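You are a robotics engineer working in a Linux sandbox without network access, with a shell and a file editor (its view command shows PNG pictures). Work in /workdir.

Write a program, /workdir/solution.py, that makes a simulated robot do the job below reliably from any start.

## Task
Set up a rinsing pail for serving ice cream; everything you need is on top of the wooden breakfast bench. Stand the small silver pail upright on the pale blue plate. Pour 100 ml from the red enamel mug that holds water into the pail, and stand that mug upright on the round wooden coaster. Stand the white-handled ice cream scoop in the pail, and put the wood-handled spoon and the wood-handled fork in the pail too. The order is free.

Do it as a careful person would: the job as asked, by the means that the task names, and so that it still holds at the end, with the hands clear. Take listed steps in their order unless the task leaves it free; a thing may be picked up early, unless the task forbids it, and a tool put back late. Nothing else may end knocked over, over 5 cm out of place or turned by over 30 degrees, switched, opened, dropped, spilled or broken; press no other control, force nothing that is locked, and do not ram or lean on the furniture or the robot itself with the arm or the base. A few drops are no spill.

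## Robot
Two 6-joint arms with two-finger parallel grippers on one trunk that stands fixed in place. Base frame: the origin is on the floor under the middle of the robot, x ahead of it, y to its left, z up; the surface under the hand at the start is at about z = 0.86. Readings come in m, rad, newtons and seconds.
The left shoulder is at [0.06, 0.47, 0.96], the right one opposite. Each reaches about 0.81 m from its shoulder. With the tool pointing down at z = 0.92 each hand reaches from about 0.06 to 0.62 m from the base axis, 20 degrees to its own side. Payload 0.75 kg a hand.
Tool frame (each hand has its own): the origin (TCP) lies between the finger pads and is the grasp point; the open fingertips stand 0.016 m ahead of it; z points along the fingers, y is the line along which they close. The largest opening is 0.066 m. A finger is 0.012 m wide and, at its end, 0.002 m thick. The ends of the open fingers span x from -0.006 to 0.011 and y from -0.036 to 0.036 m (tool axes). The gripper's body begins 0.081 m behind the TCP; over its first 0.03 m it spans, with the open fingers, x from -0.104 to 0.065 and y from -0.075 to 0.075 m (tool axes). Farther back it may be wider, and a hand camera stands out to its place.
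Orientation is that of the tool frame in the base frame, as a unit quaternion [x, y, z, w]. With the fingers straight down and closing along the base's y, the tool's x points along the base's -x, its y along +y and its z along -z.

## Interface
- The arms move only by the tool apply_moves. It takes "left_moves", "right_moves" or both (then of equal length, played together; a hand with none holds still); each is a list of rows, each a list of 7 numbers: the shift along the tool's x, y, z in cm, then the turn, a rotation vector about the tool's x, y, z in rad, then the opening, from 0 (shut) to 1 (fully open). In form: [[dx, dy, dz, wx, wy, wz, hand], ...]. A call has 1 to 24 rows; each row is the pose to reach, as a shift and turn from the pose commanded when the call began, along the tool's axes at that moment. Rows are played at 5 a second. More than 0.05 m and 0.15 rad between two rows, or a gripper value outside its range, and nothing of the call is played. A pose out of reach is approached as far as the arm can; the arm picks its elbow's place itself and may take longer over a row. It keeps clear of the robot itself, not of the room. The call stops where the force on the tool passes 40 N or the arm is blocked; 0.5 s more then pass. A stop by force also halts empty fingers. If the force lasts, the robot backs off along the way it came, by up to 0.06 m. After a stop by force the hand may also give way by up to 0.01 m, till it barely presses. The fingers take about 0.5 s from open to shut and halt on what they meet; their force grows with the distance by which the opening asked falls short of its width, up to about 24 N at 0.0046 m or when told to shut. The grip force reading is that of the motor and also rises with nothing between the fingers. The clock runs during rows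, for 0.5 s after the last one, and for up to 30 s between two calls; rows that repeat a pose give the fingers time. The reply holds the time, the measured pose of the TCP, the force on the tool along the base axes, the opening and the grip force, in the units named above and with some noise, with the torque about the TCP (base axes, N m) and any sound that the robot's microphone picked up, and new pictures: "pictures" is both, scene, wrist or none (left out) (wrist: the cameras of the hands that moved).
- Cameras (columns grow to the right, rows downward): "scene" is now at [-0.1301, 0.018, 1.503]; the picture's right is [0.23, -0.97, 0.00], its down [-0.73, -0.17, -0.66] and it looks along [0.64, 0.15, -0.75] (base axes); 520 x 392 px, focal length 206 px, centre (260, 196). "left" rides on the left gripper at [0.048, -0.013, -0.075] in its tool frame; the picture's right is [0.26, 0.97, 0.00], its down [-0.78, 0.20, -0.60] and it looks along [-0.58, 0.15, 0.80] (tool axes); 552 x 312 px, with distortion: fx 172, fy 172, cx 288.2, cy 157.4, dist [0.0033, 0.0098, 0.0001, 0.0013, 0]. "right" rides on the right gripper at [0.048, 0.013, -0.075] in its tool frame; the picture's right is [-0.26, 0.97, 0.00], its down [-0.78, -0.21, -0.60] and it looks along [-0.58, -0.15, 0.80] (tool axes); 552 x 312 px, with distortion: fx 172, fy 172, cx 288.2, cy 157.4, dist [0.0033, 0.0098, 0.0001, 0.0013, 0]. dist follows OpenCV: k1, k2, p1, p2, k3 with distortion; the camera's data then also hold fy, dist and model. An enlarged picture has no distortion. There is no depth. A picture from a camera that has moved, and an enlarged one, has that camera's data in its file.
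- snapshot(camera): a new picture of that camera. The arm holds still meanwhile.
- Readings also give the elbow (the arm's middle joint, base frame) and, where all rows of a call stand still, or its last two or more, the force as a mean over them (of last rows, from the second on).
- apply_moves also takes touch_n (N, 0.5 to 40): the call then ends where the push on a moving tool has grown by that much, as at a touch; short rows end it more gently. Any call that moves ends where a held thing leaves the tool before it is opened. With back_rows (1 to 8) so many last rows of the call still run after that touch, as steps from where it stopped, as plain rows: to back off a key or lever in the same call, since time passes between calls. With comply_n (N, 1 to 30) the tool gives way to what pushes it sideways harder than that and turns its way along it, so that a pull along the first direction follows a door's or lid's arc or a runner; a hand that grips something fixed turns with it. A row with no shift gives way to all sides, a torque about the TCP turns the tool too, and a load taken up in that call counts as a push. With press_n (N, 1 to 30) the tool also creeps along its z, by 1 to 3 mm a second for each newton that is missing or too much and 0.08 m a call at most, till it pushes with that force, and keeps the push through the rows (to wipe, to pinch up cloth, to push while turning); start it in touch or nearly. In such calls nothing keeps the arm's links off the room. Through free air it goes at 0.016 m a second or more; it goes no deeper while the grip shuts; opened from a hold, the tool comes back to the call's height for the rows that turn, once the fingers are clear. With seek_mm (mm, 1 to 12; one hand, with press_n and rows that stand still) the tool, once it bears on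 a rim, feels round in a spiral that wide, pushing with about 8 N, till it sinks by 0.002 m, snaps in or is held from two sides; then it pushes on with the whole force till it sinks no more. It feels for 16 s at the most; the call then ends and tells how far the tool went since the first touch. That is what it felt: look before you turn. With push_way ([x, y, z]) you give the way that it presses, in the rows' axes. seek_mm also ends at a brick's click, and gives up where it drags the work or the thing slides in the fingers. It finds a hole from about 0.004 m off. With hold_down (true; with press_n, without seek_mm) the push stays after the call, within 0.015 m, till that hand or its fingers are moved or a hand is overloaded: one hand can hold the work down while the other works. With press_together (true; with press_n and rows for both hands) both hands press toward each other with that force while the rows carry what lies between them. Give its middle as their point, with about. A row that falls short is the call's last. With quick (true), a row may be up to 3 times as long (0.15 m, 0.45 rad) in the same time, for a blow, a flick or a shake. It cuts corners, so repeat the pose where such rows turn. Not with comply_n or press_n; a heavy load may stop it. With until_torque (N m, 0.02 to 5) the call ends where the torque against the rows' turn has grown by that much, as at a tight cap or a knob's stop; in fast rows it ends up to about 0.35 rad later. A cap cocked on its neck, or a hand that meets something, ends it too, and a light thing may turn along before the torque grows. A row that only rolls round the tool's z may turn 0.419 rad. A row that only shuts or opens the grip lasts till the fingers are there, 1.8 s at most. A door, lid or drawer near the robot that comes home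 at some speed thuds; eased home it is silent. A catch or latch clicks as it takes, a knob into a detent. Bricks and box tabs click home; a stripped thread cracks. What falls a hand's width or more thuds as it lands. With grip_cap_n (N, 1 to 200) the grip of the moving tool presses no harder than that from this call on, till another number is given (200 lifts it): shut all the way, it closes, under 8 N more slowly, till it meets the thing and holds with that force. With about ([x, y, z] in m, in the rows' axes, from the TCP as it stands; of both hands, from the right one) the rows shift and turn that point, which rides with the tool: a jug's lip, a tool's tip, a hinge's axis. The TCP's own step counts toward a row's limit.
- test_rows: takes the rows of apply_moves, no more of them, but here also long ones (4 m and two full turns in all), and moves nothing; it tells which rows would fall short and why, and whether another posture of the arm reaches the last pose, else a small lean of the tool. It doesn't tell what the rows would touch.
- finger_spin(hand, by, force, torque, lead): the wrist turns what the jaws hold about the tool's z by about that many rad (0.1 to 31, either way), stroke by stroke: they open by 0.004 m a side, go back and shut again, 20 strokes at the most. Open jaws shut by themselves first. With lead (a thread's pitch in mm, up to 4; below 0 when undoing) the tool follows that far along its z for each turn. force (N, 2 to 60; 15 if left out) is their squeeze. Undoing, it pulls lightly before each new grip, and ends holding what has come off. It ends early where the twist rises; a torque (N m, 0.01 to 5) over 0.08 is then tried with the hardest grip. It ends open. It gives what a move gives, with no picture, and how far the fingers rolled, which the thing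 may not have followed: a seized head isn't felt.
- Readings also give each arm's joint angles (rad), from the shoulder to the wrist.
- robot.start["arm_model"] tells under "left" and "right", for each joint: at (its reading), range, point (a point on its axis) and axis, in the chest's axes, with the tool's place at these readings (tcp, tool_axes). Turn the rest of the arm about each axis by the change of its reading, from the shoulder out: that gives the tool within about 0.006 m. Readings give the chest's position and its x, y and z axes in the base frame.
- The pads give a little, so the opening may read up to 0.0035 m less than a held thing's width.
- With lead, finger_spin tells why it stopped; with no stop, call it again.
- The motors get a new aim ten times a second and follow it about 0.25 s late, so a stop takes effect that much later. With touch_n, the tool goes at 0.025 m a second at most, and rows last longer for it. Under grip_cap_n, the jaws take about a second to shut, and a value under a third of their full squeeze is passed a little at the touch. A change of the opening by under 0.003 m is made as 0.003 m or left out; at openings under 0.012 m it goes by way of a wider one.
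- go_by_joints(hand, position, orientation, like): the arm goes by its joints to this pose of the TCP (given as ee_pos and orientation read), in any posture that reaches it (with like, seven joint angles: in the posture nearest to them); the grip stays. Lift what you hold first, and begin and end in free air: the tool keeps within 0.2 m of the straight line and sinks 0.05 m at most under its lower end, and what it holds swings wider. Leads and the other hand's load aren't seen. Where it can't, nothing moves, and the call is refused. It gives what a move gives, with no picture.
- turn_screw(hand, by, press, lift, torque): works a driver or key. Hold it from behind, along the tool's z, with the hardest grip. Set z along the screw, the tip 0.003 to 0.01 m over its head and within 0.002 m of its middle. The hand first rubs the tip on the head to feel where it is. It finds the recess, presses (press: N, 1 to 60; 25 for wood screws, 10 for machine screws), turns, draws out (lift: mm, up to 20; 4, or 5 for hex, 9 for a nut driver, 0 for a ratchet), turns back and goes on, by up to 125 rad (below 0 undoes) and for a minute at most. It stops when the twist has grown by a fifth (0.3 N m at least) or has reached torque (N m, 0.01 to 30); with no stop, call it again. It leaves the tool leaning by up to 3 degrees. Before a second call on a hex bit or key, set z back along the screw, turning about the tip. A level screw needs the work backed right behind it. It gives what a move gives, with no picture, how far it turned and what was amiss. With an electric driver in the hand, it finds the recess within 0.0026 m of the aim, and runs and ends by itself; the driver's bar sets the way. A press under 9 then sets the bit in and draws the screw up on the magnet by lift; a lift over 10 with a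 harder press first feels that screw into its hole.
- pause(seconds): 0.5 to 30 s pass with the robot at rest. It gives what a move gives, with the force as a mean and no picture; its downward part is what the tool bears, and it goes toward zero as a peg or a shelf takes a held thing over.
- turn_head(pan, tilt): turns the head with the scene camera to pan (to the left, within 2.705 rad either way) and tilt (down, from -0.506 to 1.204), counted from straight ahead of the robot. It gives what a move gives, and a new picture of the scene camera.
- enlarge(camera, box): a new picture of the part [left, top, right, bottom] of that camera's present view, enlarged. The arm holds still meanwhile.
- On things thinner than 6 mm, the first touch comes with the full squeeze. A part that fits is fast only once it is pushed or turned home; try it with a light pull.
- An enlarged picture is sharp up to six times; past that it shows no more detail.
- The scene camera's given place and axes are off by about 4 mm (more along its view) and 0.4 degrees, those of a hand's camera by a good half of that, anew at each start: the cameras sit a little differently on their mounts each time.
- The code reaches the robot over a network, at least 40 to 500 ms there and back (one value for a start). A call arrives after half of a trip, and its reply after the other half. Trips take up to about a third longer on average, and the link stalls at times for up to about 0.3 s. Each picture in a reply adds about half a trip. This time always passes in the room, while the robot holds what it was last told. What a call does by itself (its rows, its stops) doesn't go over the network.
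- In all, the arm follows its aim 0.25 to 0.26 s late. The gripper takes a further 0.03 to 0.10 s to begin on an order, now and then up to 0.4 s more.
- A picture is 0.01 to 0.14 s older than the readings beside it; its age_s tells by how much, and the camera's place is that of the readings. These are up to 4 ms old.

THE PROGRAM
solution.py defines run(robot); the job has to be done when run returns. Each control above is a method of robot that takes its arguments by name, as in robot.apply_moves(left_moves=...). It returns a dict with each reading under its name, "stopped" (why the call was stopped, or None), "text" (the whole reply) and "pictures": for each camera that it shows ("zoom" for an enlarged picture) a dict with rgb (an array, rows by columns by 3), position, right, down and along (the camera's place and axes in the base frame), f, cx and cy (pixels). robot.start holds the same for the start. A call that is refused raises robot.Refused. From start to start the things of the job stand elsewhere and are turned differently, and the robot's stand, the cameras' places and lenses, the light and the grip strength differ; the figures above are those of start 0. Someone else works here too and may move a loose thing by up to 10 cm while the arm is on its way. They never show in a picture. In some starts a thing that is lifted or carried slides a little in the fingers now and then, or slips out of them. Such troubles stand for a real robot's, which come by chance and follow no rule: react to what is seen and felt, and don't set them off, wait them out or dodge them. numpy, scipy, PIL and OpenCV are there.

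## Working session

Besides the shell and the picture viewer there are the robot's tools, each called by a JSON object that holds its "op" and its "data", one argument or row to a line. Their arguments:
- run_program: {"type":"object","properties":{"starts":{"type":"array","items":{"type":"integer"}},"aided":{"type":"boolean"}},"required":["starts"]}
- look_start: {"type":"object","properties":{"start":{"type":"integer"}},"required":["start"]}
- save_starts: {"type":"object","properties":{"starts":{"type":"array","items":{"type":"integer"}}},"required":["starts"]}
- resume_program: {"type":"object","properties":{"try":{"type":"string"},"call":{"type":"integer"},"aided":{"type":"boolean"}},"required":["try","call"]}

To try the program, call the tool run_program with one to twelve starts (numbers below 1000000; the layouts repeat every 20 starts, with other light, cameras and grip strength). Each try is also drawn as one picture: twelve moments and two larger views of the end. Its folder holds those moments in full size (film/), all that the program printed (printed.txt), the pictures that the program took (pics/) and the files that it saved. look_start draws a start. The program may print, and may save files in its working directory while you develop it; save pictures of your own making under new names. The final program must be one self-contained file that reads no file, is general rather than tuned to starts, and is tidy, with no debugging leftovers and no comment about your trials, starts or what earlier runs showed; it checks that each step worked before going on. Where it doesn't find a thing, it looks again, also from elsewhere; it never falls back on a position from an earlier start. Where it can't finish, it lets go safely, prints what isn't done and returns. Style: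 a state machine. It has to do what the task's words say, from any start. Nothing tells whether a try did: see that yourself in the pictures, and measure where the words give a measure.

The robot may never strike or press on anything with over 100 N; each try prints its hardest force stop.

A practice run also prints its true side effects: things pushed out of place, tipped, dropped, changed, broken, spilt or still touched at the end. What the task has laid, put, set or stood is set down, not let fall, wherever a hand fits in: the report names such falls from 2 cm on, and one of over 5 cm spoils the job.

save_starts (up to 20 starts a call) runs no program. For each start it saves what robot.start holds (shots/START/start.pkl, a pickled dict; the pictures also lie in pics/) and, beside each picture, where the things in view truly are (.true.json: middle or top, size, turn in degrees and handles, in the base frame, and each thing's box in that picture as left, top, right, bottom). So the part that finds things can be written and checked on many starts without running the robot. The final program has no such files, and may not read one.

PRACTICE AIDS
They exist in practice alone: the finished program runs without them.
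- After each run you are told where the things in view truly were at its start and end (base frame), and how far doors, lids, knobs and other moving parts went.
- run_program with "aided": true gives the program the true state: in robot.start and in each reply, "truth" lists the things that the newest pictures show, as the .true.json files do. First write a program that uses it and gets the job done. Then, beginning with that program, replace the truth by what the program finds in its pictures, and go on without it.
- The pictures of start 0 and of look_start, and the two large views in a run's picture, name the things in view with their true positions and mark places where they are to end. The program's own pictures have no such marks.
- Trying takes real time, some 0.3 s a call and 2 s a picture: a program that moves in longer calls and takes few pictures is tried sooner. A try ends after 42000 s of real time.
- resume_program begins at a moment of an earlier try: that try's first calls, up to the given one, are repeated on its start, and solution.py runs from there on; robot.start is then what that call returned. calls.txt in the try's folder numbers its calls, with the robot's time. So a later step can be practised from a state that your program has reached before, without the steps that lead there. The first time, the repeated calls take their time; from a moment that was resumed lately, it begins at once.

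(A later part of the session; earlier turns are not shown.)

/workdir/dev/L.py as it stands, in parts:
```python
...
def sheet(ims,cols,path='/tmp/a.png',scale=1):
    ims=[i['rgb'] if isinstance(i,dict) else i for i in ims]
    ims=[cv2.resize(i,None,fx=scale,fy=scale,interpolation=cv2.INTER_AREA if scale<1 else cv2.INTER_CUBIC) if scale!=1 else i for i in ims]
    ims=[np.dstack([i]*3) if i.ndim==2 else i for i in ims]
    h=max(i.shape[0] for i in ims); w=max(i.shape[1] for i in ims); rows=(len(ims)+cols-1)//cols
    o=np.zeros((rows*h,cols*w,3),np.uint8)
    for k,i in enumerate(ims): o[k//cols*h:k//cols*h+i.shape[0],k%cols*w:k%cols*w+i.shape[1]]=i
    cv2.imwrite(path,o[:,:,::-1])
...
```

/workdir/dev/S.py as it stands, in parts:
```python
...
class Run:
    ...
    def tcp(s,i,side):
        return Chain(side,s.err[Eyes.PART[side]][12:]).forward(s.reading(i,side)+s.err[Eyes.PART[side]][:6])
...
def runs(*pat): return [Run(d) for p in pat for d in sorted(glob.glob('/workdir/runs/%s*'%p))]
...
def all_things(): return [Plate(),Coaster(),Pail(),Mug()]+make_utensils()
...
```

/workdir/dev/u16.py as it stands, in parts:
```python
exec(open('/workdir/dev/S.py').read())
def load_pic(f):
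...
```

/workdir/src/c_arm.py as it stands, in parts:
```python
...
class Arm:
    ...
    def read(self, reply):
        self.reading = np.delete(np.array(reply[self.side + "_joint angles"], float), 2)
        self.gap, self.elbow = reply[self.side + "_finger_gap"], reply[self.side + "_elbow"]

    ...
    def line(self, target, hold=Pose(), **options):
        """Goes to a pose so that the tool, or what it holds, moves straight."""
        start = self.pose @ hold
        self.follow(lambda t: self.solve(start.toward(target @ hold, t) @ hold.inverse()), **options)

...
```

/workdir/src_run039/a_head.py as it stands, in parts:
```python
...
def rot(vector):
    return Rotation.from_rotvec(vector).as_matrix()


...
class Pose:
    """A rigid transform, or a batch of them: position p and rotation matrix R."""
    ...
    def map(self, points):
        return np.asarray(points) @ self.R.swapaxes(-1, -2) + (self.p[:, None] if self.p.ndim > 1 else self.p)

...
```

{"op": "run_program", "data": {
  "starts": [2030,2031,2032,2033,2034,2035,2036,2037,2038,2039]
}}

```text
start 2030: the program ran to its end; ended at 498 s after 254 calls; force stops 0; side effects: none; picture: runs/042_start2030/film.png
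truly, at the start (base frame, m): ice pail middle [0.38, -0.03, 0.91], turned 90.0 degrees; dessert plate middle [0.34, 0.15, 0.866], turned 90.0 degrees; enamel camping mug middle [0.373, 0.321, 0.897], turned -94.0 degrees; birch coaster middle [0.39, 0.503, 0.864], turned -84.0 degrees; ice cream scoop middle [0.286, 0.413, 0.873], turned 87.0 degrees; wood-handled spoon middle [0.243, -0.103, 0.864], turned 58.0 degrees; wood-handled fork middle [0.295, -0.185, 0.864], turned -101.0 degrees; enamel water jug middle [0.523, -0.43, 0.945], turned -150.0 degrees; halved orange middle [0.508, 0.205, 0.892], turned 170.0 degrees; halved orange middle [0.508, 0.295, 0.892], turned -150.0 degrees; batter jug middle [0.533, -0.668, 0.92], turned -110.0 degrees; stoneware mug middle [0.511, 0.025, 0.905], turned -120.0 degrees; small cutting board middle [0.55, 0.25, 0.867], turned 90.0 degrees; ground coffee jar middle [0.52, -0.23, 0.903], turned -90.0 degrees; walnut middle [0.488, 0.432, 0.881], turned 130.0 degrees; halved orange middle [0.593, 0.205, 0.892], turned 90.0 degrees
truly, at the end (base frame, m): ice pail middle [0.341, 0.146, 0.923], turned 77.0 degrees; dessert plate middle [0.34, 0.15, 0.866], turned 90.0 degrees; enamel camping mug middle [0.395, 0.488, 0.906], turned -60.0 degrees; birch coaster middle [0.39, 0.503, 0.864], turned -84.0 degrees; ice cream scoop middle [0.366, 0.166, 0.95], turned -103.0 degrees; wood-handled spoon middle [0.332, 0.135, 0.936], turned -163.0 degrees; wood-handled fork middle [0.348, 0.122, 0.942], turned -145.0 degrees
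truly, parts that move: waffle iron switch turns from 0 (shut) to 50 (open) degrees: -0 at the start, -0 to -0 on the way, -0 at the end; breakfast bench third top drawer slides from 0 (shut) to 710 (open) mm: 0 at the start, 0 to 0 on the way, 0 at the end; coffee brewer switch turns from 0 (shut) to 50 (open) degrees: -0 at the start, -0 to -0 on the way, -0 at the end
Setback in approach: the fork has been moved
The rinsing pail is set up, with about 99 ml of water.

start 2031: the program ran to its end; ended at 503 s after 244 calls; force stops 0; side effects: none; picture: runs/042_start2031/film.png
truly, at the start (base frame, m): ice pail middle [0.48, -0.08, 0.91], turned 90.0 degrees; dessert plate middle [0.44, 0.1, 0.866], turned 90.0 degrees; enamel camping mug middle [0.48, 0.298, 0.897], turned 90.0 degrees; birch coaster middle [0.481, 0.459, 0.864], turned -13.0 degrees; ice cream scoop middle [0.343, 0.361, 0.873], turned 103.0 degrees; wood-handled spoon middle [0.459, -0.212, 0.864], turned 87.0 degrees; wood-handled fork middle [0.386, -0.145, 0.864], turned 90.0 degrees; enamel water jug middle [0.623, -0.48, 0.945], turned -150.0 degrees; halved orange middle [0.608, 0.245, 0.892], turned -150.0 degrees; halved orange middle [0.608, 0.155, 0.892], turned 170.0 degrees; walnut middle [0.588, 0.382, 0.881], turned 130.0 degrees
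truly, at the end (base frame, m): ice pail middle [0.438, 0.1, 0.923], turned 87.0 degrees; dessert plate middle [0.44, 0.1, 0.866], turned 90.0 degrees; enamel camping mug middle [0.474, 0.476, 0.906], turned 105.0 degrees; birch coaster middle [0.481, 0.459, 0.864], turned -13.0 degrees; ice cream scoop middle [0.468, 0.12, 0.952], turned -98.0 degrees; wood-handled spoon middle [0.414, 0.111, 0.937], turned -151.0 degrees; wood-handled fork middle [0.46, 0.093, 0.944], turned 65.0 degrees
truly, parts that move: breakfast bench third top drawer slides from 0 (shut) to 710 (open) mm: 0 at the start, 0 to 0 on the way, 0 at the end; coffee mill crank turns from 0 (shut) to 360 (open) degrees: 0 at the start, 0 to 0 on the way, 0 at the end
The rinsing pail is set up, with about 101 ml of water.

start 2032: the program ran to its end; ended at 681 s after 315 calls; force stops 0; side effects: cabin spoon on the floor; picture: runs/042_start2032/film.png
truly, at the start (base frame, m): ice pail middle [0.48, -0.08, 0.91], turned 90.0 degrees; dessert plate middle [0.44, 0.1, 0.866], turned 90.0 degrees; enamel camping mug middle [0.465, 0.284, 0.897], turned -167.0 degrees; birch coaster middle [0.45, 0.44, 0.864], turned 60.0 degrees; ice cream scoop middle [0.33, 0.369, 0.873], turned 100.0 degrees; wood-handled spoon middle [0.339, -0.097, 0.864], turned 128.0 degrees; wood-handled fork middle [0.377, -0.262, 0.864], turned -110.0 degrees; enamel water jug middle [0.623, -0.48, 0.945], turned -150.0 degrees; halved orange middle [0.608, 0.245, 0.892], turned -150.0 degrees; halved orange middle [0.608, 0.155, 0.892], turned 170.0 degrees; walnut middle [0.588, 0.382, 0.881], turned 130.0 degrees
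truly, at the end (base frame, m): ice pail middle [0.462, 0.096, 0.923], turned 144.0 degrees; dessert plate middle [0.44, 0.1, 0.866], turned 90.0 degrees; enamel camping mug middle [0.443, 0.455, 0.906], turned 95.0 degrees; birch coaster middle [0.45, 0.44, 0.864], turned 60.0 degrees; ice cream scoop middle [0.478, 0.117, 0.948], turned -95.0 degrees; wood-handled spoon middle [0.19, -0.435, 0.004], turned -105.0 degrees; wood-handled fork middle [0.462, 0.069, 0.944], turned -159.0 degrees
truly, parts that move: breakfast bench third top drawer slides from 0 (shut) to 710 (open) mm: 0 at the start, 0 to 0 on the way, 0 at the end; coffee brewer switch turns from 0 (shut) to 50 (open) degrees: -0 at the start, -0 to -0 on the way, -0 at the end
Setback in carry: stopped in row 11 (right hand): the held thing left the tool; the commanded pose is now the measured one
Not done: the spoon is not in the pail; the spoon cannot be seen.

start 2033: the program ran to its end; ended at 600 s after 330 calls; force stops 0; side effects: camp mug tipped; spilled 146 ml or g; something was spilt; picture: runs/042_start2033/film.png
truly, at the start (base frame, m): ice pail middle [0.38, -0.03, 0.91], turned 90.0 degrees; dessert plate middle [0.34, 0.15, 0.866], turned 90.0 degrees; enamel camping mug middle [0.37, 0.373, 0.897], turned 128.0 degrees; birch coaster middle [0.374, 0.524, 0.864], turned -155.0 degrees; ice cream scoop middle [0.238, 0.39, 0.873], turned -99.0 degrees; wood-handled spoon middle [0.29, -0.249, 0.864], turned 57.0 degrees; wood-handled fork middle [0.288, -0.128, 0.864], turned 91.0 degrees; enamel water jug middle [0.523, -0.43, 0.945], turned -150.0 degrees; halved orange middle [0.508, 0.205, 0.892], turned 170.0 degrees; halved orange middle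 [0.508, 0.295, 0.892], turned -150.0 degrees; batter jug middle [0.533, -0.668, 0.92], turned -110.0 degrees; stoneware mug middle [0.511, 0.025, 0.905], turned -120.0 degrees; small cutting board middle [0.55, 0.25, 0.867], turned 90.0 degrees; walnut middle [0.488, 0.432, 0.881], turned 130.0 degrees; halved orange middle [0.593, 0.205, 0.892], turned 90.0 degrees; ground coffee jar middle [0.52, -0.23, 0.903], turned -90.0 degrees
truly, at the end (base frame, m): ice pail middle [0.334, 0.144, 0.923], turned 68.0 degrees; dessert plate middle [0.34, 0.15, 0.866], turned 90.0 degrees; enamel camping mug middle [0.269, 0.338, 0.896], turned 94.0 degrees; birch coaster middle [0.374, 0.524, 0.864], turned -155.0 degrees; ice cream scoop middle [0.358, 0.173, 0.952], turned -83.0 degrees; wood-handled spoon middle [0.34, 0.119, 0.939], turned 99.0 degrees; wood-handled fork middle [0.352, 0.134, 0.943], turned 64.0 degrees
truly, parts that move: waffle iron switch turns from 0 (shut) to 50 (open) degrees: -0 at the start, -0 to -0 on the way, -0 at the end; waffle iron lid turns from 0 (shut) to 100 (open) degrees: -0 at the start, -0 to -0 on the way, -0 at the end; coffee brewer switch turns from 0 (shut) to 50 (open) degrees: -0 at the start, -0 to -0 on the way, -0 at the end; breakfast bench third top drawer slides from 0 (shut) to 710 (open) mm: 0 at the start, 0 to 0 on the way, 0 at the end; coffee mill crank turns from 0 (shut) to 360 (open) degrees: 0 at the start, 0 to 0 on the way, 0 at the end
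Setback in pour: stopped in row 6 (left hand): the held thing left the tool; the commanded pose is now the measured one
Setback in take: stopped in row 5 (right hand): the held thing left the tool; the commanded pose is now the measured one
Not done: the mug is not on the coaster; the mug cannot be seen; the water is not poured in full.

start 2034: the program ran to its end; ended at 505 s after 248 calls; force stops 0; side effects: none; picture: runs/042_start2034/film.png
truly, at the start (base frame, m): ice pail middle [0.38, -0.08, 0.91], turned 90.0 degrees; dessert plate middle [0.34, 0.1, 0.866], turned 90.0 degrees; enamel camping mug middle [0.38, 0.298, 0.897], turned 90.0 degrees; birch coaster middle [0.38, 0.392, 0.864], turned 90.0 degrees; ice cream scoop middle [0.264, 0.35, 0.873], turned -111.0 degrees; wood-handled spoon middle [0.34, -0.236, 0.864], turned 67.0 degrees; wood-handled fork middle [0.286, -0.145, 0.864], turned 90.0 degrees; enamel water jug middle [0.523, -0.48, 0.945], turned -150.0 degrees; halved orange middle [0.508, 0.155, 0.892], turned 170.0 degrees; halved orange middle [0.508, 0.245, 0.892], turned -150.0 degrees; ground coffee jar middle [0.52, -0.28, 0.903], turned -90.0 degrees; small cutting board middle [0.55, 0.2, 0.867], turned 90.0 degrees; walnut middle [0.488, 0.382, 0.881], turned 130.0 degrees; batter jug middle [0.533, -0.718, 0.92], turned -110.0 degrees; stoneware mug middle [0.511, -0.025, 0.905], turned -120.0 degrees; walnut middle [0.518, 0.366, 0.881], turned -20.0 degrees
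truly, at the end (base frame, m): ice pail middle [0.339, 0.105, 0.923], turned 92.0 degrees; dessert plate middle [0.34, 0.1, 0.866], turned 90.0 degrees; enamel camping mug middle [0.365, 0.383, 0.906], turned -149.0 degrees; birch coaster middle [0.38, 0.392, 0.864], turned 90.0 degrees; ice cream scoop middle [0.359, 0.115, 0.946], turned -164.0 degrees; wood-handled spoon middle [0.327, 0.098, 0.947], turned -114.0 degrees; wood-handled fork middle [0.31, 0.095, 0.949], turned -118.0 degrees
truly, parts that move: coffee mill crank turns from 0 (shut) to 360 (open) degrees: 0 at the start, 0 to 0 on the way, 0 at the end; coffee brewer switch turns from 0 (shut) to 50 (open) degrees: -0 at the start, -0 to -0 on the way, -0 at the end; waffle iron switch turns from 0 (shut) to 50 (open) degrees: -0 at the start, -0 to -0 on the way, -0 at the end; breakfast bench third top drawer slides from 0 (shut) to 710 (open) mm: 0 at the start, 0 to 0 on the way, 0 at the end; waffle iron lid turns from 0 (shut) to 100 (open) degrees: -0 at the start, -0 to -0 on the way, -0 at the end
The rinsing pail is set up, with about 99 ml of water.

start 2035: the program ran to its end; ended at 464 s after 239 calls; force stops 0; side effects: none; picture: runs/042_start2035/film.png
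truly, at the start (base frame, m): ice pail middle [0.38, -0.03, 0.91], turned 90.0 degrees; dessert plate middle [0.34, 0.15, 0.866], turned 90.0 degrees; enamel camping mug middle [0.38, 0.348, 0.897], turned 90.0 degrees; birch coaster middle [0.354, 0.466, 0.864], turned 95.0 degrees; ice cream scoop middle [0.26, 0.36, 0.873], turned 90.0 degrees; wood-handled spoon middle [0.312, -0.189, 0.864], turned 57.0 degrees; wood-handled fork middle [0.286, -0.095, 0.864], turned 90.0 degrees; enamel water jug middle [0.523, -0.43, 0.945], turned -150.0 degrees; halved orange middle [0.508, 0.295, 0.892], turned -150.0 degrees; halved orange middle [0.508, 0.205, 0.892], turned 170.0 degrees; walnut middle [0.488, 0.432, 0.881], turned 130.0 degrees; walnut middle [0.518, 0.416, 0.881], turned -20.0 degrees; walnut middle [0.516, 0.451, 0.881], turned 80.0 degrees; small cutting board middle [0.55, 0.25, 0.867], turned 90.0 degrees; batter jug middle [0.533, -0.668, 0.92], turned -110.0 degrees; walnut middle [0.549, 0.433, 0.881], turned -170.0 degrees
truly, at the end (base frame, m): ice pail middle [0.336, 0.153, 0.923], turned 70.0 degrees; dessert plate middle [0.34, 0.15, 0.866], turned 90.0 degrees; enamel camping mug middle [0.341, 0.448, 0.906], turned -121.0 degrees; birch coaster middle [0.354, 0.466, 0.864], turned 95.0 degrees; ice cream scoop middle [0.356, 0.173, 0.949], turned -94.0 degrees; wood-handled spoon middle [0.325, 0.142, 0.944], turned 46.0 degrees; wood-handled fork middle [0.334, 0.131, 0.944], turned 1.0 degrees
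truly, parts that move: breakfast bench third top drawer slides from 0 (shut) to 710 (open) mm: 0 at the start, 0 to 0 on the way, 0 at the end
The rinsing pail is set up, with about 98 ml of water.

start 2036: the program ran to its end; ended at 455 s after 239 calls; force stops 0; side effects: none; picture: runs/042_start2036/film.png
truly, at the start (base frame, m): ice pail middle [0.43, -0.03, 0.91], turned 90.0 degrees; dessert plate middle [0.39, 0.15, 0.866], turned 90.0 degrees; enamel camping mug middle [0.417, 0.364, 0.897], turned 4.0 degrees; birch coaster middle [0.394, 0.466, 0.864], turned -93.0 degrees; ice cream scoop middle [0.275, 0.378, 0.873], turned 83.0 degrees; wood-handled spoon middle [0.296, -0.246, 0.864], turned 73.0 degrees; wood-handled fork middle [0.332, -0.157, 0.864], turned -100.0 degrees; enamel water jug middle [0.573, -0.43, 0.945], turned -150.0 degrees; halved orange middle [0.558, 0.205, 0.892], turned 170.0 degrees; halved orange middle [0.558, 0.295, 0.892], turned -150.0 degrees; stoneware mug middle [0.561, 0.025, 0.905], turned -120.0 degrees; batter jug middle [0.583, -0.668, 0.92], turned -110.0 degrees; small cutting board middle [0.6, 0.25, 0.867], turned 90.0 degrees; walnut middle [0.538, 0.432, 0.881], turned 130.0 degrees; ground coffee jar middle [0.57, -0.23, 0.903], turned -90.0 degrees
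truly, at the end (base frame, m): ice pail middle [0.397, 0.153, 0.923], turned 124.0 degrees; dessert plate middle [0.39, 0.15, 0.866], turned 90.0 degrees; enamel camping mug middle [0.409, 0.465, 0.906], turned -4.0 degrees; birch coaster middle [0.394, 0.466, 0.864], turned -93.0 degrees; ice cream scoop middle [0.42, 0.174, 0.951], turned -98.0 degrees; wood-handled spoon middle [0.384, 0.135, 0.939], turned 49.0 degrees; wood-handled fork middle [0.412, 0.135, 0.944], turned 29.0 degrees
truly, parts that move: coffee brewer switch turns from 0 (shut) to 50 (open) degrees: -0 at the start, -0 to -0 on the way, -0 at the end; waffle iron switch turns from 0 (shut) to 50 (open) degrees: -0 at the start, -0 to -0 on the way, -0 at the end; breakfast bench third top drawer slides from 0 (shut) to 710 (open) mm: 0 at the start, 0 to 0 on the way, 0 at the end; coffee mill crank turns from 0 (shut) to 360 (open) degrees: 0 at the start, 0 to 0 on the way, 0 at the end
The rinsing pail is set up, with about 97 ml of water.

start 2037: the program ran to its end; ended at 441 s after 235 calls; force stops 0; side effects: none; picture: runs/042_start2037/film.png
truly, at the start (base frame, m): ice pail middle [0.43, 0.02, 0.91], turned 90.0 degrees; dessert plate middle [0.39, 0.2, 0.866], turned 90.0 degrees; enamel camping mug middle [0.431, 0.387, 0.897], turned 177.0 degrees; birch coaster middle [0.414, 0.542, 0.864], turned -2.0 degrees; ice cream scoop middle [0.298, 0.421, 0.873], turned 77.0 degrees; wood-handled spoon middle [0.296, -0.191, 0.864], turned -98.0 degrees; wood-handled fork middle [0.394, -0.102, 0.864], turned -89.0 degrees; enamel water jug middle [0.573, -0.38, 0.945], turned -150.0 degrees; halved orange middle [0.558, 0.345, 0.892], turned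 -150.0 degrees; halved orange middle [0.558, 0.255, 0.892], turned 170.0 degrees; batter jug middle [0.583, -0.618, 0.92], turned -110.0 degrees; walnut middle [0.538, 0.482, 0.881], turned 130.0 degrees; walnut middle [0.568, 0.466, 0.881], turned -20.0 degrees; small cutting board middle [0.6, 0.3, 0.867], turned 90.0 degrees; walnut middle [0.566, 0.501, 0.881], turned 80.0 degrees
truly, at the end (base frame, m): ice pail middle [0.378, 0.192, 0.923], turned 66.0 degrees; dessert plate middle [0.39, 0.2, 0.866], turned 90.0 degrees; enamel camping mug middle [0.402, 0.525, 0.906], turned -121.0 degrees; birch coaster middle [0.414, 0.542, 0.864], turned -2.0 degrees; ice cream scoop middle [0.401, 0.216, 0.95], turned -94.0 degrees; wood-handled spoon middle [0.359, 0.185, 0.94], turned -175.0 degrees; wood-handled fork middle [0.37, 0.171, 0.942], turned 172.0 degrees
truly, parts that move: waffle iron lid turns from 0 (shut) to 100 (open) degrees: -0 at the start, -0 to -0 on the way, -0 at the end; breakfast bench third top drawer slides from 0 (shut) to 710 (open) mm: 0 at the start, 0 to 0 on the way, 0 at the end; coffee mill crank turns from 0 (shut) to 360 (open) degrees: 0 at the start, 0 to 0 on the way, 0 at the end
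The rinsing pail is set up, with about 96 ml of water.

start 2038: the program ran to its end; ended at 472 s after 239 calls; force stops 0; side effects: none; picture: runs/042_start2038/film.png
truly, at the start (base frame, m): ice pail middle [0.43, -0.03, 0.91], turned 90.0 degrees; dessert plate middle [0.337, 0.158, 0.866], turned -93.0 degrees; enamel camping mug middle [0.43, 0.348, 0.897], turned 90.0 degrees; birch coaster middle [0.42, 0.495, 0.864], turned -31.0 degrees; ice cream scoop middle [0.31, 0.439, 0.873], turned 95.0 degrees; wood-handled spoon middle [0.371, -0.226, 0.864], turned 38.0 degrees; wood-handled fork middle [0.336, -0.095, 0.864], turned 90.0 degrees; enamel water jug middle [0.573, -0.43, 0.945], turned -150.0 degrees; halved orange middle [0.558, 0.205, 0.892], turned 170.0 degrees; halved orange middle [0.558, 0.295, 0.892], turned -150.0 degrees; batter jug middle [0.583, -0.668, 0.92], turned -110.0 degrees; stoneware mug middle [0.561, 0.025, 0.905], turned -120.0 degrees; small cutting board middle [0.6, 0.25, 0.867], turned 90.0 degrees; walnut middle [0.538, 0.432, 0.881], turned 130.0 degrees; ground coffee jar middle [0.57, -0.23, 0.903], turned -90.0 degrees
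truly, at the end (base frame, m): ice pail middle [0.342, 0.157, 0.923], turned 123.0 degrees; dessert plate middle [0.337, 0.158, 0.866], turned -93.0 degrees; enamel camping mug middle [0.424, 0.515, 0.906], turned 69.0 degrees; birch coaster middle [0.42, 0.495, 0.864], turned -32.0 degrees; ice cream scoop middle [0.367, 0.177, 0.951], turned -102.0 degrees; wood-handled spoon middle [0.327, 0.14, 0.937], turned 33.0 degrees; wood-handled fork middle [0.347, 0.135, 0.942], turned -170.0 degrees
truly, parts that move: breakfast bench third top drawer slides from 0 (shut) to 710 (open) mm: 0 at the start, 0 to 0 on the way, 0 at the end
The rinsing pail is set up, with about 98 ml of water.

start 2039: the program ran to its end; ended at 514 s after 269 calls; force stops 0; side effects: none; picture: runs/042_start2039/film.png
truly, at the start (base frame, m): ice pail middle [0.43, -0.08, 0.91], turned 90.0 degrees; dessert plate middle [0.39, 0.1, 0.866], turned 90.0 degrees; enamel camping mug middle [0.422, 0.308, 0.897], turned 157.0 degrees; birch coaster middle [0.418, 0.443, 0.864], turned -169.0 degrees; ice cream scoop middle [0.303, 0.315, 0.873], turned -93.0 degrees; wood-handled spoon middle [0.262, -0.032, 0.864], turned -178.0 degrees; wood-handled fork middle [0.336, -0.145, 0.864], turned 90.0 degrees; enamel water jug middle [0.573, -0.48, 0.945], turned -150.0 degrees; halved orange middle [0.558, 0.245, 0.892], turned -150.0 degrees; halved orange middle [0.558, 0.155, 0.892], turned 170.0 degrees; ground coffee jar middle [0.57, -0.28, 0.903], turned -90.0 degrees; walnut middle [0.538, 0.382, 0.881], turned 130.0 degrees; walnut middle [0.568, 0.366, 0.881], turned -20.0 degrees; batter jug middle [0.583, -0.718, 0.92], turned -110.0 degrees
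truly, at the end (base frame, m): ice pail middle [0.39, 0.099, 0.923], turned 116.0 degrees; dessert plate middle [0.39, 0.1, 0.866], turned 90.0 degrees; enamel camping mug middle [0.4, 0.436, 0.906], turned -157.0 degrees; birch coaster middle [0.418, 0.443, 0.864], turned -169.0 degrees; ice cream scoop middle [0.405, 0.123, 0.949], turned -84.0 degrees; wood-handled spoon middle [0.395, 0.088, 0.943], turned 91.0 degrees; wood-handled fork middle [0.405, 0.085, 0.943], turned 42.0 degrees
truly, parts that move: breakfast bench third top drawer slides from 0 (shut) to 710 (open) mm: 0 at the start, 0 to 0 on the way, 0 at the end; breakfast bench second top drawer slides from 0 (shut) to 710 (open) mm: 0 at the start, 0 to 0 on the way, 0 at the end; coffee mill crank turns from 0 (shut) to 360 (open) degrees: 0 at the start, 0 to 0 on the way, 0 at the end
The rinsing pail is set up, with about 93 ml of water.
```

```bash
cd /workdir; rm -rf src_run042; cp -r src src_run042; cp solution.py src_run042/solution.txt; sed -n 195,262p runs/042_start2032/calls.txt | paste - - - - ; ls runs/042_start2032/film; grep -H "left the tool\|losing" runs/0*/printed.txt | sed 's/; the commanded.*//; s/runs\///; s/\/printed.txt//' 
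```

```text
195 417.7 s apply_moves	196 421.9 s apply_moves	197 426.1 s apply_moves	198 427.3 s go_by_joints
199 427.5 s enlarge	200 428.0 s enlarge	201 428.4 s enlarge	202 428.8 s enlarge
203 458.4 s apply_moves	204 463.2 s apply_moves	205 464.5 s pause	206 464.8 s snapshot
207 467.4 s pause	208 467.7 s snapshot	209 470.1 s apply_moves	210 471.3 s pause
211 471.6 s snapshot	212 473.6 s apply_moves	213 475.0 s apply_moves	214 476.4 s apply_moves
215 477.7 s apply_moves	216 479.3 s apply_moves	217 480.4 s apply_moves	218 481.6 s pause
219 481.9 s snapshot	220 483.6 s apply_moves	221 485.2 s apply_moves	222 487.1 s apply_moves
223 488.9 s apply_moves	224 492.2 s apply_moves	225 492.5 s enlarge	226 495.0 s apply_moves
227 496.4 s apply_moves	228 497.8 s apply_moves	229 499.1 s apply_moves	230 500.5 s apply_moves
231 501.9 s apply_moves	232 503.3 s apply_moves	233 504.9 s apply_moves	234 505.9 s apply_moves
235 507.1 s apply_moves	236 508.5 s apply_moves	237 510.7 s apply_moves	238 514.9 s apply_moves
239 519.1 s apply_moves	240 520.3 s go_by_joints	241 520.6 s enlarge	242 521.0 s enlarge
243 521.4 s enlarge	244 521.9 s enlarge	245 535.8 s apply_moves	246 540.0 s apply_moves
247 541.3 s pause	248 541.6 s snapshot	249 544.0 s pause	250 544.3 s snapshot
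251 546.6 s apply_moves	252 547.9 s pause	253 548.2 s snapshot	254 550.1 s apply_moves
255 551.5 s apply_moves	256 552.9 s apply_moves	257 554.3 s apply_moves	258 555.8 s apply_moves
259 557.3 s apply_moves	260 558.3 s apply_moves	261 559.6 s pause	262 559.9 s snapshot
00_0s.png
01_18s.png
02_57s.png
03_82s.png
04_110s.png
05_140s.png
06_199s.png
07_250s.png
08_314s.png
09_418s.png
10_612s.png
11_681s.png
017_start1:setback in carry pail 67 stopped in row 10 (left hand): the held thing left the tool
018_start4:setback in carry scoop 162 stopped in row 1 (left hand): the held thing left the tool
020_start19:Setback in carry: stopped in row 9 (left hand): the held thing left the tool
024_start31:Setback in take: stopped in row 5 (right hand): the held thing left the tool
024_start42:Setback in take: stopped in row 5 (right hand): the held thing left the tool
025_start31:Setback in carry: stopped in row 14 (right hand): the held thing left the tool
026_start20:Setback in carry: the left hand is losing its hold
026_start20:Setback in carry: the left hand is losing its hold
026_start20:Setback in carry: the right hand is losing its hold
026_start20:Setback in carry: the right hand is losing its hold
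026_start21:Setback in carry: the left hand is losing its hold
026_start21:Setback in carry: the left hand is losing its hold
026_start21:Setback in carry: the right hand is losing its hold
026_start21:Setback in carry: the right hand is losing its hold
026_start23:Setback in carry: the right hand is losing its hold
026_start23:Setback in carry: the left hand is losing its hold
026_start23:Setback in carry: stopped in row 6 (left hand): the held thing left the tool
026_start23:Setback in take: stopped in row 5 (left hand): the held thing left the tool
026_start23:Setback in carry: the right hand is losing its hold
026_start23:Setback in carry: the right hand is losing its hold
026_start30:Setback in carry: the left hand is losing its hold
026_start30:Setback in carry: the left hand is losing its hold
026_start30:Setback in carry: the right hand is losing its hold
026_start30:Setback in carry: the right hand is losing its hold
027_start21:Setback in carry: the left hand is losing its hold
027_start21:Setback in carry: the left hand is losing its hold
027_start21:Setback in carry: the right hand is losing its hold
027_start21:Setback in carry: the right hand is losing its hold
027_start23:Setback in carry: the right hand is losing its hold
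027_start23:Setback in carry: the left hand is losing its hold
027_start23:Setback in carry: the right hand is losing its hold
027_start23:Setback in carry: the right hand is losing its hold
027_start25:Setback in carry: the left hand is losing its hold
027_start25:Setback in carry: stopped in row 5 (left hand): the held thing left the tool
027_start25:Setback in carry: the left hand is losing its hold
027_start25:Setback in carry: the right hand is losing its hold
027_start25:Setback in carry: the right hand is losing its hold
028_start1012:Setback in take: stopped in row 5 (right hand): the held thing left the tool
028_start1013:Setback in take: stopped in row 5 (left hand): the held thing left the tool
028_start1013:Setback in take: stopped in row 5 (right hand): the held thing left the tool
030_start1116:Setback in carry: stopped in row 5 (right hand): the held thing left the tool
031_start1116:Setback in take: stopped in row 5 (left hand): the held thing left the tool
031_start1130:Setback in take: stopped in row 5 (right hand): the held thing left the tool
033_start2002:Setback in take: stopped in row 5 (left hand): the held thing left the tool
033_start2003:Setback in take: stopped in row 5 (left hand): the held thing left the tool
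033_start2006:Setback in take: the left hand is losing its hold
033_start2006:Setback in put_back: stopped in row 1 (left hand): the held thing left the tool
033_start2006:Setback in take: stopped in row 5 (right hand): the held thing left the tool
033_start2006:Setback in take: stopped in row 5 (right hand): the held thing left the tool
033_start2006:Setback in take: stopped in row 5 (right hand): the held thing left the tool
033_start2006:Setback in carry: stopped in row 6 (right hand): the held thing left the tool
033_start2008:Setback in take: stopped in row 5 (right hand): the held thing left the tool
034_start2010:Setback in pour: stopped in row 7 (left hand): the held thing left the tool
037_start2010:Setback in pour: stopped in row 6 (left hand): the held thing left the tool
038_start1103:Setback in pour: the left hand is losing its hold
038_start1124:Setback in pour: the left hand is losing its hold
038_start2010:Setback in pour: the left hand is losing its hold
039_start2021:Setback in take: stopped in row 5 (left hand): the held thing left the tool
039_start2024:Setback in take: stopped in row 5 (right hand): the held thing left the tool
039_start2025:Setback in take: stopped in row 1 (right hand): the held thing left the tool
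042_start2032:Setback in carry: stopped in row 11 (right hand): the held thing left the tool
042_start2033:Setback in pour: stopped in row 6 (left hand): the held thing left the tool
042_start2033:Setback in take: stopped in row 5 (right hand): the held thing left the tool
```

View /workdir/runs/042_start2032/film.png

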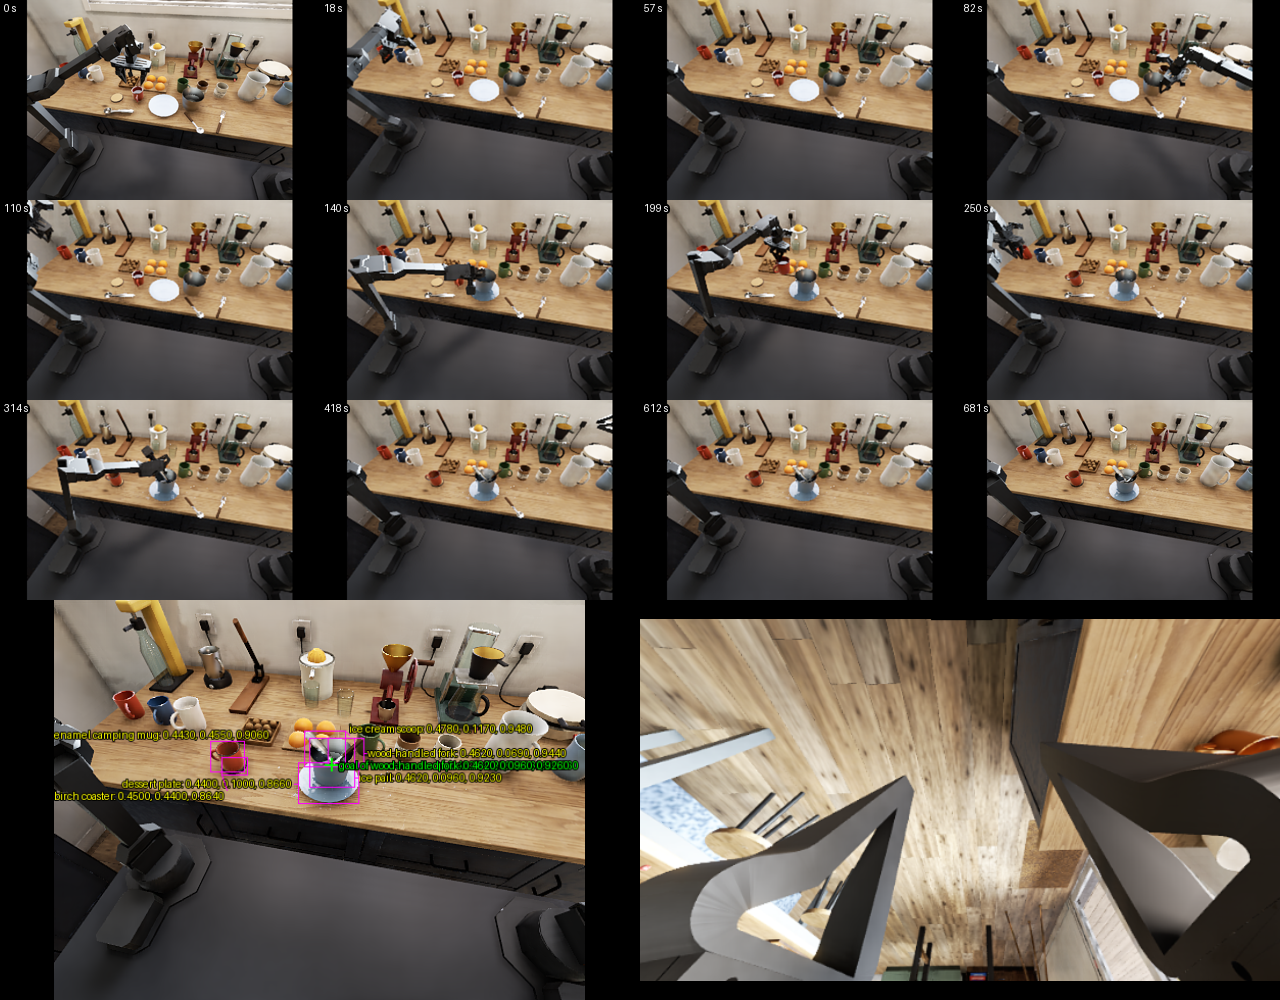

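```bash
cd /workdir && cat dev/S.py; cat dev/pl3.py; cat exp/aid.py; sed -n 263,275p runs/042_start2032/calls.txt | paste - - - -
```

```text
import sys; sys.path.insert(0,'/workdir/dev')
from L import *
import time
for _f in sorted(glob.glob('/workdir/src/*.py')): exec(compile(open(_f).read(),_f,'exec'))
NAMES={'pail':'ice pail','plate':'dessert plate','mug':'enamel camping mug','coaster':'birch coaster','scoop':'ice cream scoop','spoon':'wood-handled spoon','fork':'wood-handled fork'}
class Run:
    def __init__(s,d):
        s.d=d=rundir(d); s.log,s.notes=load(d); s.name=os.path.basename(d)
        e=[n[2] for n in s.notes if n[1]=='errors']; s.err=e[-1] if e else np.zeros(42)
        s.nt=4
        if len(s.err)==30: s.err=np.r_[s.err[:18],[0]*6,s.err[18:],[0]*6]; s.nt=5
        lay=int(d.split('start')[1].split('_')[0])%20
        T={o['name']:o for o in json.load(open('/workdir/shots/%d/pics/000_scene.true.json'%lay))['things']}
        s.T={k:T[v] for k,v in NAMES.items()}
    def idx(s,tag): return [n[0] for n in s.notes if n[1]==tag]
    def reading(s,i,side):
        while side+'_ee_pos' not in s.log[i][2]: i-=1
        return np.delete(np.array(s.log[i][2][side+'_joint angles']),2)
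    def tcp(s,i,side):
        return Chain(side,s.err[Eyes.PART[side]][12:]).forward(s.reading(i,side)+s.err[Eyes.PART[side]][:6])
    def view(s,i):
        v=View(pic(s.d,s.log,i)); cam=s.log[i][1].get('camera','scene')
        if cam=='scene': v.pose=nudge(v.given,s.err[:6])
        else:
            own=s.err[Eyes.PART[cam]]; q=s.reading(i,cam); ch=Chain(cam)
            v.pose=nudge(s.tcp(i,cam)@ch.forward(q).inverse()@v.given,own[6:12])
        return v
    def survey(s,k=0):
        if s.idx('mosaic'): return stitch([s.view(j) for j in s.idx('mosaic')])
        i=s.idx('survey')[k]; return stitch([s.view(j) for j in range(i-s.nt+1,i+1)])
    def truth(s,i):
        T={o['name']:o for o in s.log[i][2].get('truth',[])}; return {k:T[v] for k,v in NAMES.items() if v in T}
def runs(*pat): return [Run(d) for p in pat for d in sorted(glob.glob('/workdir/runs/%s*'%p))]
def circ(c,r,n=48):
    a=np.linspace(0,2*np.pi,n,endpoint=False); return np.asarray(c)+r*np.c_[np.cos(a),np.sin(a),0*a]
def dots(img,pix,col=(0,255,0),k=1):
    for u,v in (np.asarray(pix).reshape(-1,2)+0.5)*k-0.5:
        if 0<=u<img.shape[1]-1 and 0<=v<img.shape[0]-1: cv2.circle(img,(int(round(u*8)),int(round(v*8))),7,col,-1,cv2.LINE_AA,3)
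    return img
class Replay:
    class Refused(Exception): pass
    class Over(BaseException): pass
    def __init__(s,r): s.run=r; s.i=0; s.start=s.reply(0)
    def reply(s,i):
        d=dict(s.run.log[i][2])
        if 'refused' in d: raise s.Refused(d['refused'])
        d['pictures']={c:pic(s.run.d,s.run.log,i,c) for c in d['pictures']}; return d
    def note(s,*a): pass
    def __getattr__(s,n):
        def g(**k):
            s.i+=1
            if s.i>=len(s.run.log) or s.run.log[s.i][0]!=n: raise s.Over('call %d: %s'%(s.i,n))
            return s.reply(s.i)
        return g
def wrap(a): return (a+math.pi)%(2*math.pi)-math.pi
def _states(s,name=None): return [(n[0],n[2],n[3]) for n in s.notes if n[1]=='state' and name in(None,n[2])]
def _state_at(s,i): return [x for x in s.states() if x[0]<i][-1]
def _pics(s): return [i for i,e in enumerate(s.log) if e[2]['pictures'] and i>0]
Run.states=_states; Run.state_at=_state_at; Run.pics=_pics
def labelled(r,i):
    im=r.view(i).rgb.copy(); st=r.state_at(i); cv2.putText(im,'%d %s %s'%(i,st[1],st[2]['thing']),(25,20),0,0.55,(0,255,0),1,cv2.LINE_AA); return im
def _surveys(s):
    I=[i for i in s.pics() if s.log[i][0]=='enlarge' and abs(s.log[i][2]['pictures']['zoom']['f']-760)<8]
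    return [I[k:k+4] for k in range(0,len(I),4)]
def _sv(s,k): return stitch([s.view(j) for j in s.surveys()[k]])
Run.surveys=_surveys; Run.sv=_sv
def crop(v,p,h=90,k=2):
    u,w=v.project(p).astype(int); im=cv2.copyMakeBorder(v.rgb,h,h,h,h,0)[max(w,0):max(w,0)+2*h,max(u,0):max(u,0)+2*h]
    return cv2.resize(im,None,fx=k,fy=k,interpolation=cv2.INTER_CUBIC)
def _truth_at(s,i):
    T=dict(s.T)
    for j in range(i+1): T.update(s.truth(j))
    return T
Run.truth_at=_truth_at
def true_pose(thing,t):
    c=np.array(t['centre'],float)
    if isinstance(thing,Utensil):
        if t.get('handles'):
            d=unit(c-np.array(t['handles'][0]))
        else: d=heading(np.radians(t['yaw']+90))
        return Pose(c,rot_z(bearing(d))@rot_y(-np.arcsin(d[2])))@Pose([-thing.length/2,0,0])
    R=rot_z(np.radians(t['yaw']))
    if thing.name=='mug': c=c-0.0195*R[:,0]
    return Pose([c[0],c[1],t['foot_top_z'][0]],R)
def all_things(): return [Plate(),Coaster(),Pail(),Mug()]+make_utensils()
def _arm(s,i,side):
    while side+'_ee_pos' not in s.log[i][2]: i-=1
    a=Arm.__new__(Arm); a.side=side; e=s.err[Eyes.PART[side]]; a.offsets=e[:6]; a.chain=Chain(side,e[12:]); a.nominal=Chain(side); a.read(s.log[i][2]); return a
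def _mview(s,i):
    v=s.view(i)
    for side in('left','right'): v=s.arm(i,side).blocking(v)
    return v
Run.arm=_arm; Run.mview=_mview
def _kind(s,i):
    p=list(s.log[i][2]['pictures'].values())[0]; return s.log[i][1].get('camera'),int(round(p['f'],-1))
Run.kind=_kind
def shade(v):
    im=v.rgb.copy(); m=v.sight<8; im[m]=im[m]*0.6+np.array([0,0,100]); return im
def draw(im,v,t,p,col=(0,255,0)):
    if isinstance(t,Utensil):
        sp=p.map(t.spine); ac=unit(np.cross(p.R[:,0],sp-v.pose.p)); half=ac*np.hypot(t.wide*(ac@p.R[:,1]),t.thick*(ac@p.R[:,2]))[:,None]; pts=np.r_[sp+half,sp-half]
    else: pts=t.rim(v,p[None])[0][0]
    s=v.sees(pts); dots(im,v.project(pts[s]),col); dots(im,v.project(pts[~s]),(255,0,255)); return im
def text(im,t): cv2.putText(im,t,(8,18),0,0.55,(255,255,0),1,cv2.LINE_AA); return im
# replans from logged worlds
import sys; _a=sys.argv[1:]; sys.argv=sys.argv[:1]
exec(open('/workdir/dev/pl1.py').read())
def world_at(r,s):
    w=World(); w.eye=np.array([-.13,.018,1.5]); s0=r.states('approach')[0][2]
    for x in(s0,s):
        for t in w.things:
            t.pose=Pose(*x['poses'][t.name])
            if x is s0: w.note_extent(t.points[:,0])
    return w
def main(robot):
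    job=Job(robot)
    def hook(name):
        f=getattr(job,name)
        def g(*a,**k):
            e=job.errand
            robot.note('state',name,dict(errors=job.eyes.errors.copy(),poses={t.name:(t.pose.p,t.pose.R) for t in job.world.things if t.pose},thing=e and e.thing.name,arm=e and e.arm and e.arm.side,hold=e and e.hold and (e.hold.p,e.hold.R),kind=type(e).__name__,cost=e and e.cost,filling=job.filling,missing=[t.name for t in job.missing]))
            out=f(*a,**k)
            if name in('gauge','has_moved'): robot.note('result',name,out)
            return out
        g.__name__=name
        setattr(job,name,g)
    for n,f in list(vars(Job).items()):
        if callable(f) and n not in('run','__init__','open_steps','pour_is_due'): hook(n)
    try: job.run()
    finally: robot.note('errors',job.eyes.errors.copy())
263 561.6 s apply_moves	264 563.2 s apply_moves	265 565.0 s apply_moves	266 567.0 s apply_moves
267 576.6 s apply_moves	268 578.0 s apply_moves	269 579.4 s apply_moves	270 581.6 s apply_moves
271 586.1 s apply_moves	272 590.5 s apply_moves	273 591.6 s go_by_joints	274 591.9 s enlarge
275 592.3 s enlarge			
```

```bash
cd /workdir && export OMP_NUM_THREADS=1 OPENBLAS_NUM_THREADS=1; cat > dev/path.py <<'EOF'
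# top view of the loads' ways in logged carries; x counted from the bench's front edge
exec(open('/workdir/dev/S.py').read())
U={t.name:t for t in all_things()}
ims={n:np.full((520,1300,3),255,np.uint8) for n in('scoop','fork','spoon')}
def px(p,edge,y0): return int(650-(p[1]-y0)*1200),int(380-(p[0]-edge)*1200)
for n,im in ims.items():
    cv2.line(im,(0,380),(1300,380),(0,0,0),2); cv2.circle(im,px([.175,0],0,0),120,(0,0,0),1); cv2.putText(im,n,(10,30),0,1,(0,0,0),2)
for r in runs(*sys.argv[1:]):
    edge=r.T['pail']['centre'][0]-.215; y0=r.T['pail']['centre'][1]+.18
    for j,_,d in r.states('carry'):
        if d['thing'] not in ims: continue
        t=U[d['thing']]; hold=Pose(*d['hold']); side=d['arm']; way=[r.tcp(j,side)]; i=j+1
        while i<len(r.log) and r.log[i][0]=='apply_moves' and r.state_at(i)[1] in('carry','bear','travel'):
            c=r.tcp(i-1,side); way+=[c@Pose(np.array(x[:3])/100,rot(x[3:6])) for x in r.log[i][1][side+'_moves']]
            if r.log[i][2]['stopped']: break
            i+=1
        P=[w@hold for w in way]; M=np.array([p.map([t.length/2,0,0]) for p in P]); im=ims[t.name]
        col=(255,0,0) if d['kind']=='Relay' else (0,0,255) if side=='right' else (0,160,0)
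        cv2.polylines(im,[np.array([px(m,edge,y0) for m in M])],False,col,1,cv2.LINE_AA)
        cv2.line(im,px(P[0].p,edge,y0),px(M[0],edge,y0),(170,170,170),1); cv2.circle(im,px(M[0],edge,y0),3,col,-1)
        k=M[:,0].argmin()
        if M[k,0]-edge<.05: print(r.name,t.name,d['kind'],side,'start %.3f least %.3f at height %.3f, rows %d'%(M[0,0]-edge,M[k,0]-edge,M[k,2]-.86,len(M)))
sheet(list(ims.values()),1)
EOF
python3 dev/path.py 028 029 030 031 035 037 038
```

```text
028_start1008 spoon Insertion right start 0.079 least 0.042 at height 0.142, rows 38
029_start1101 scoop Insertion left start 0.076 least 0.004 at height 0.152, rows 31
029_start1104 fork Insertion right start 0.105 least 0.039 at height 0.144, rows 38
029_start1105 scoop Insertion left start 0.078 least 0.017 at height 0.130, rows 29
029_start1106 scoop Insertion left start 0.062 least -0.028 at height 0.199, rows 31
029_start1106 spoon Insertion right start 0.071 least -0.024 at height 0.166, rows 40
030_start1100 spoon Insertion right start 0.153 least 0.040 at height 0.218, rows 25
030_start1101 scoop Insertion left start 0.075 least 0.004 at height 0.152, rows 31
030_start1106 scoop Insertion left start 0.062 least -0.028 at height 0.198, rows 31
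030_start1116 scoop Insertion left start 0.072 least -0.002 at height 0.161, rows 34
030_start1116 spoon Insertion right start 0.163 least 0.045 at height 0.202, rows 22
031_start1121 scoop Insertion left start 0.077 least 0.004 at height 0.153, rows 34
031_start1122 spoon Relay right start 0.107 least 0.050 at height 0.019, rows 21
031_start1137 spoon Insertion right start 0.084 least 0.004 at height 0.150, rows 40
035_start2006 scoop Insertion left start 0.064 least -0.026 at height 0.201, rows 31
035_start2016 scoop Insertion left start 0.072 least -0.001 at height 0.161, rows 31
037_start1106 scoop Insertion left start 0.061 least -0.028 at height 0.198, rows 31
037_start1106 spoon Insertion right start 0.072 least 0.015 at height 0.137, rows 27
037_start1121 scoop Insertion left start 0.076 least 0.001 at height 0.149, rows 31
037_start1137 spoon Insertion right start 0.084 least 0.039 at height 0.160, rows 35
037_start2006 scoop Insertion left start 0.062 least -0.029 at height 0.198, rows 31
```

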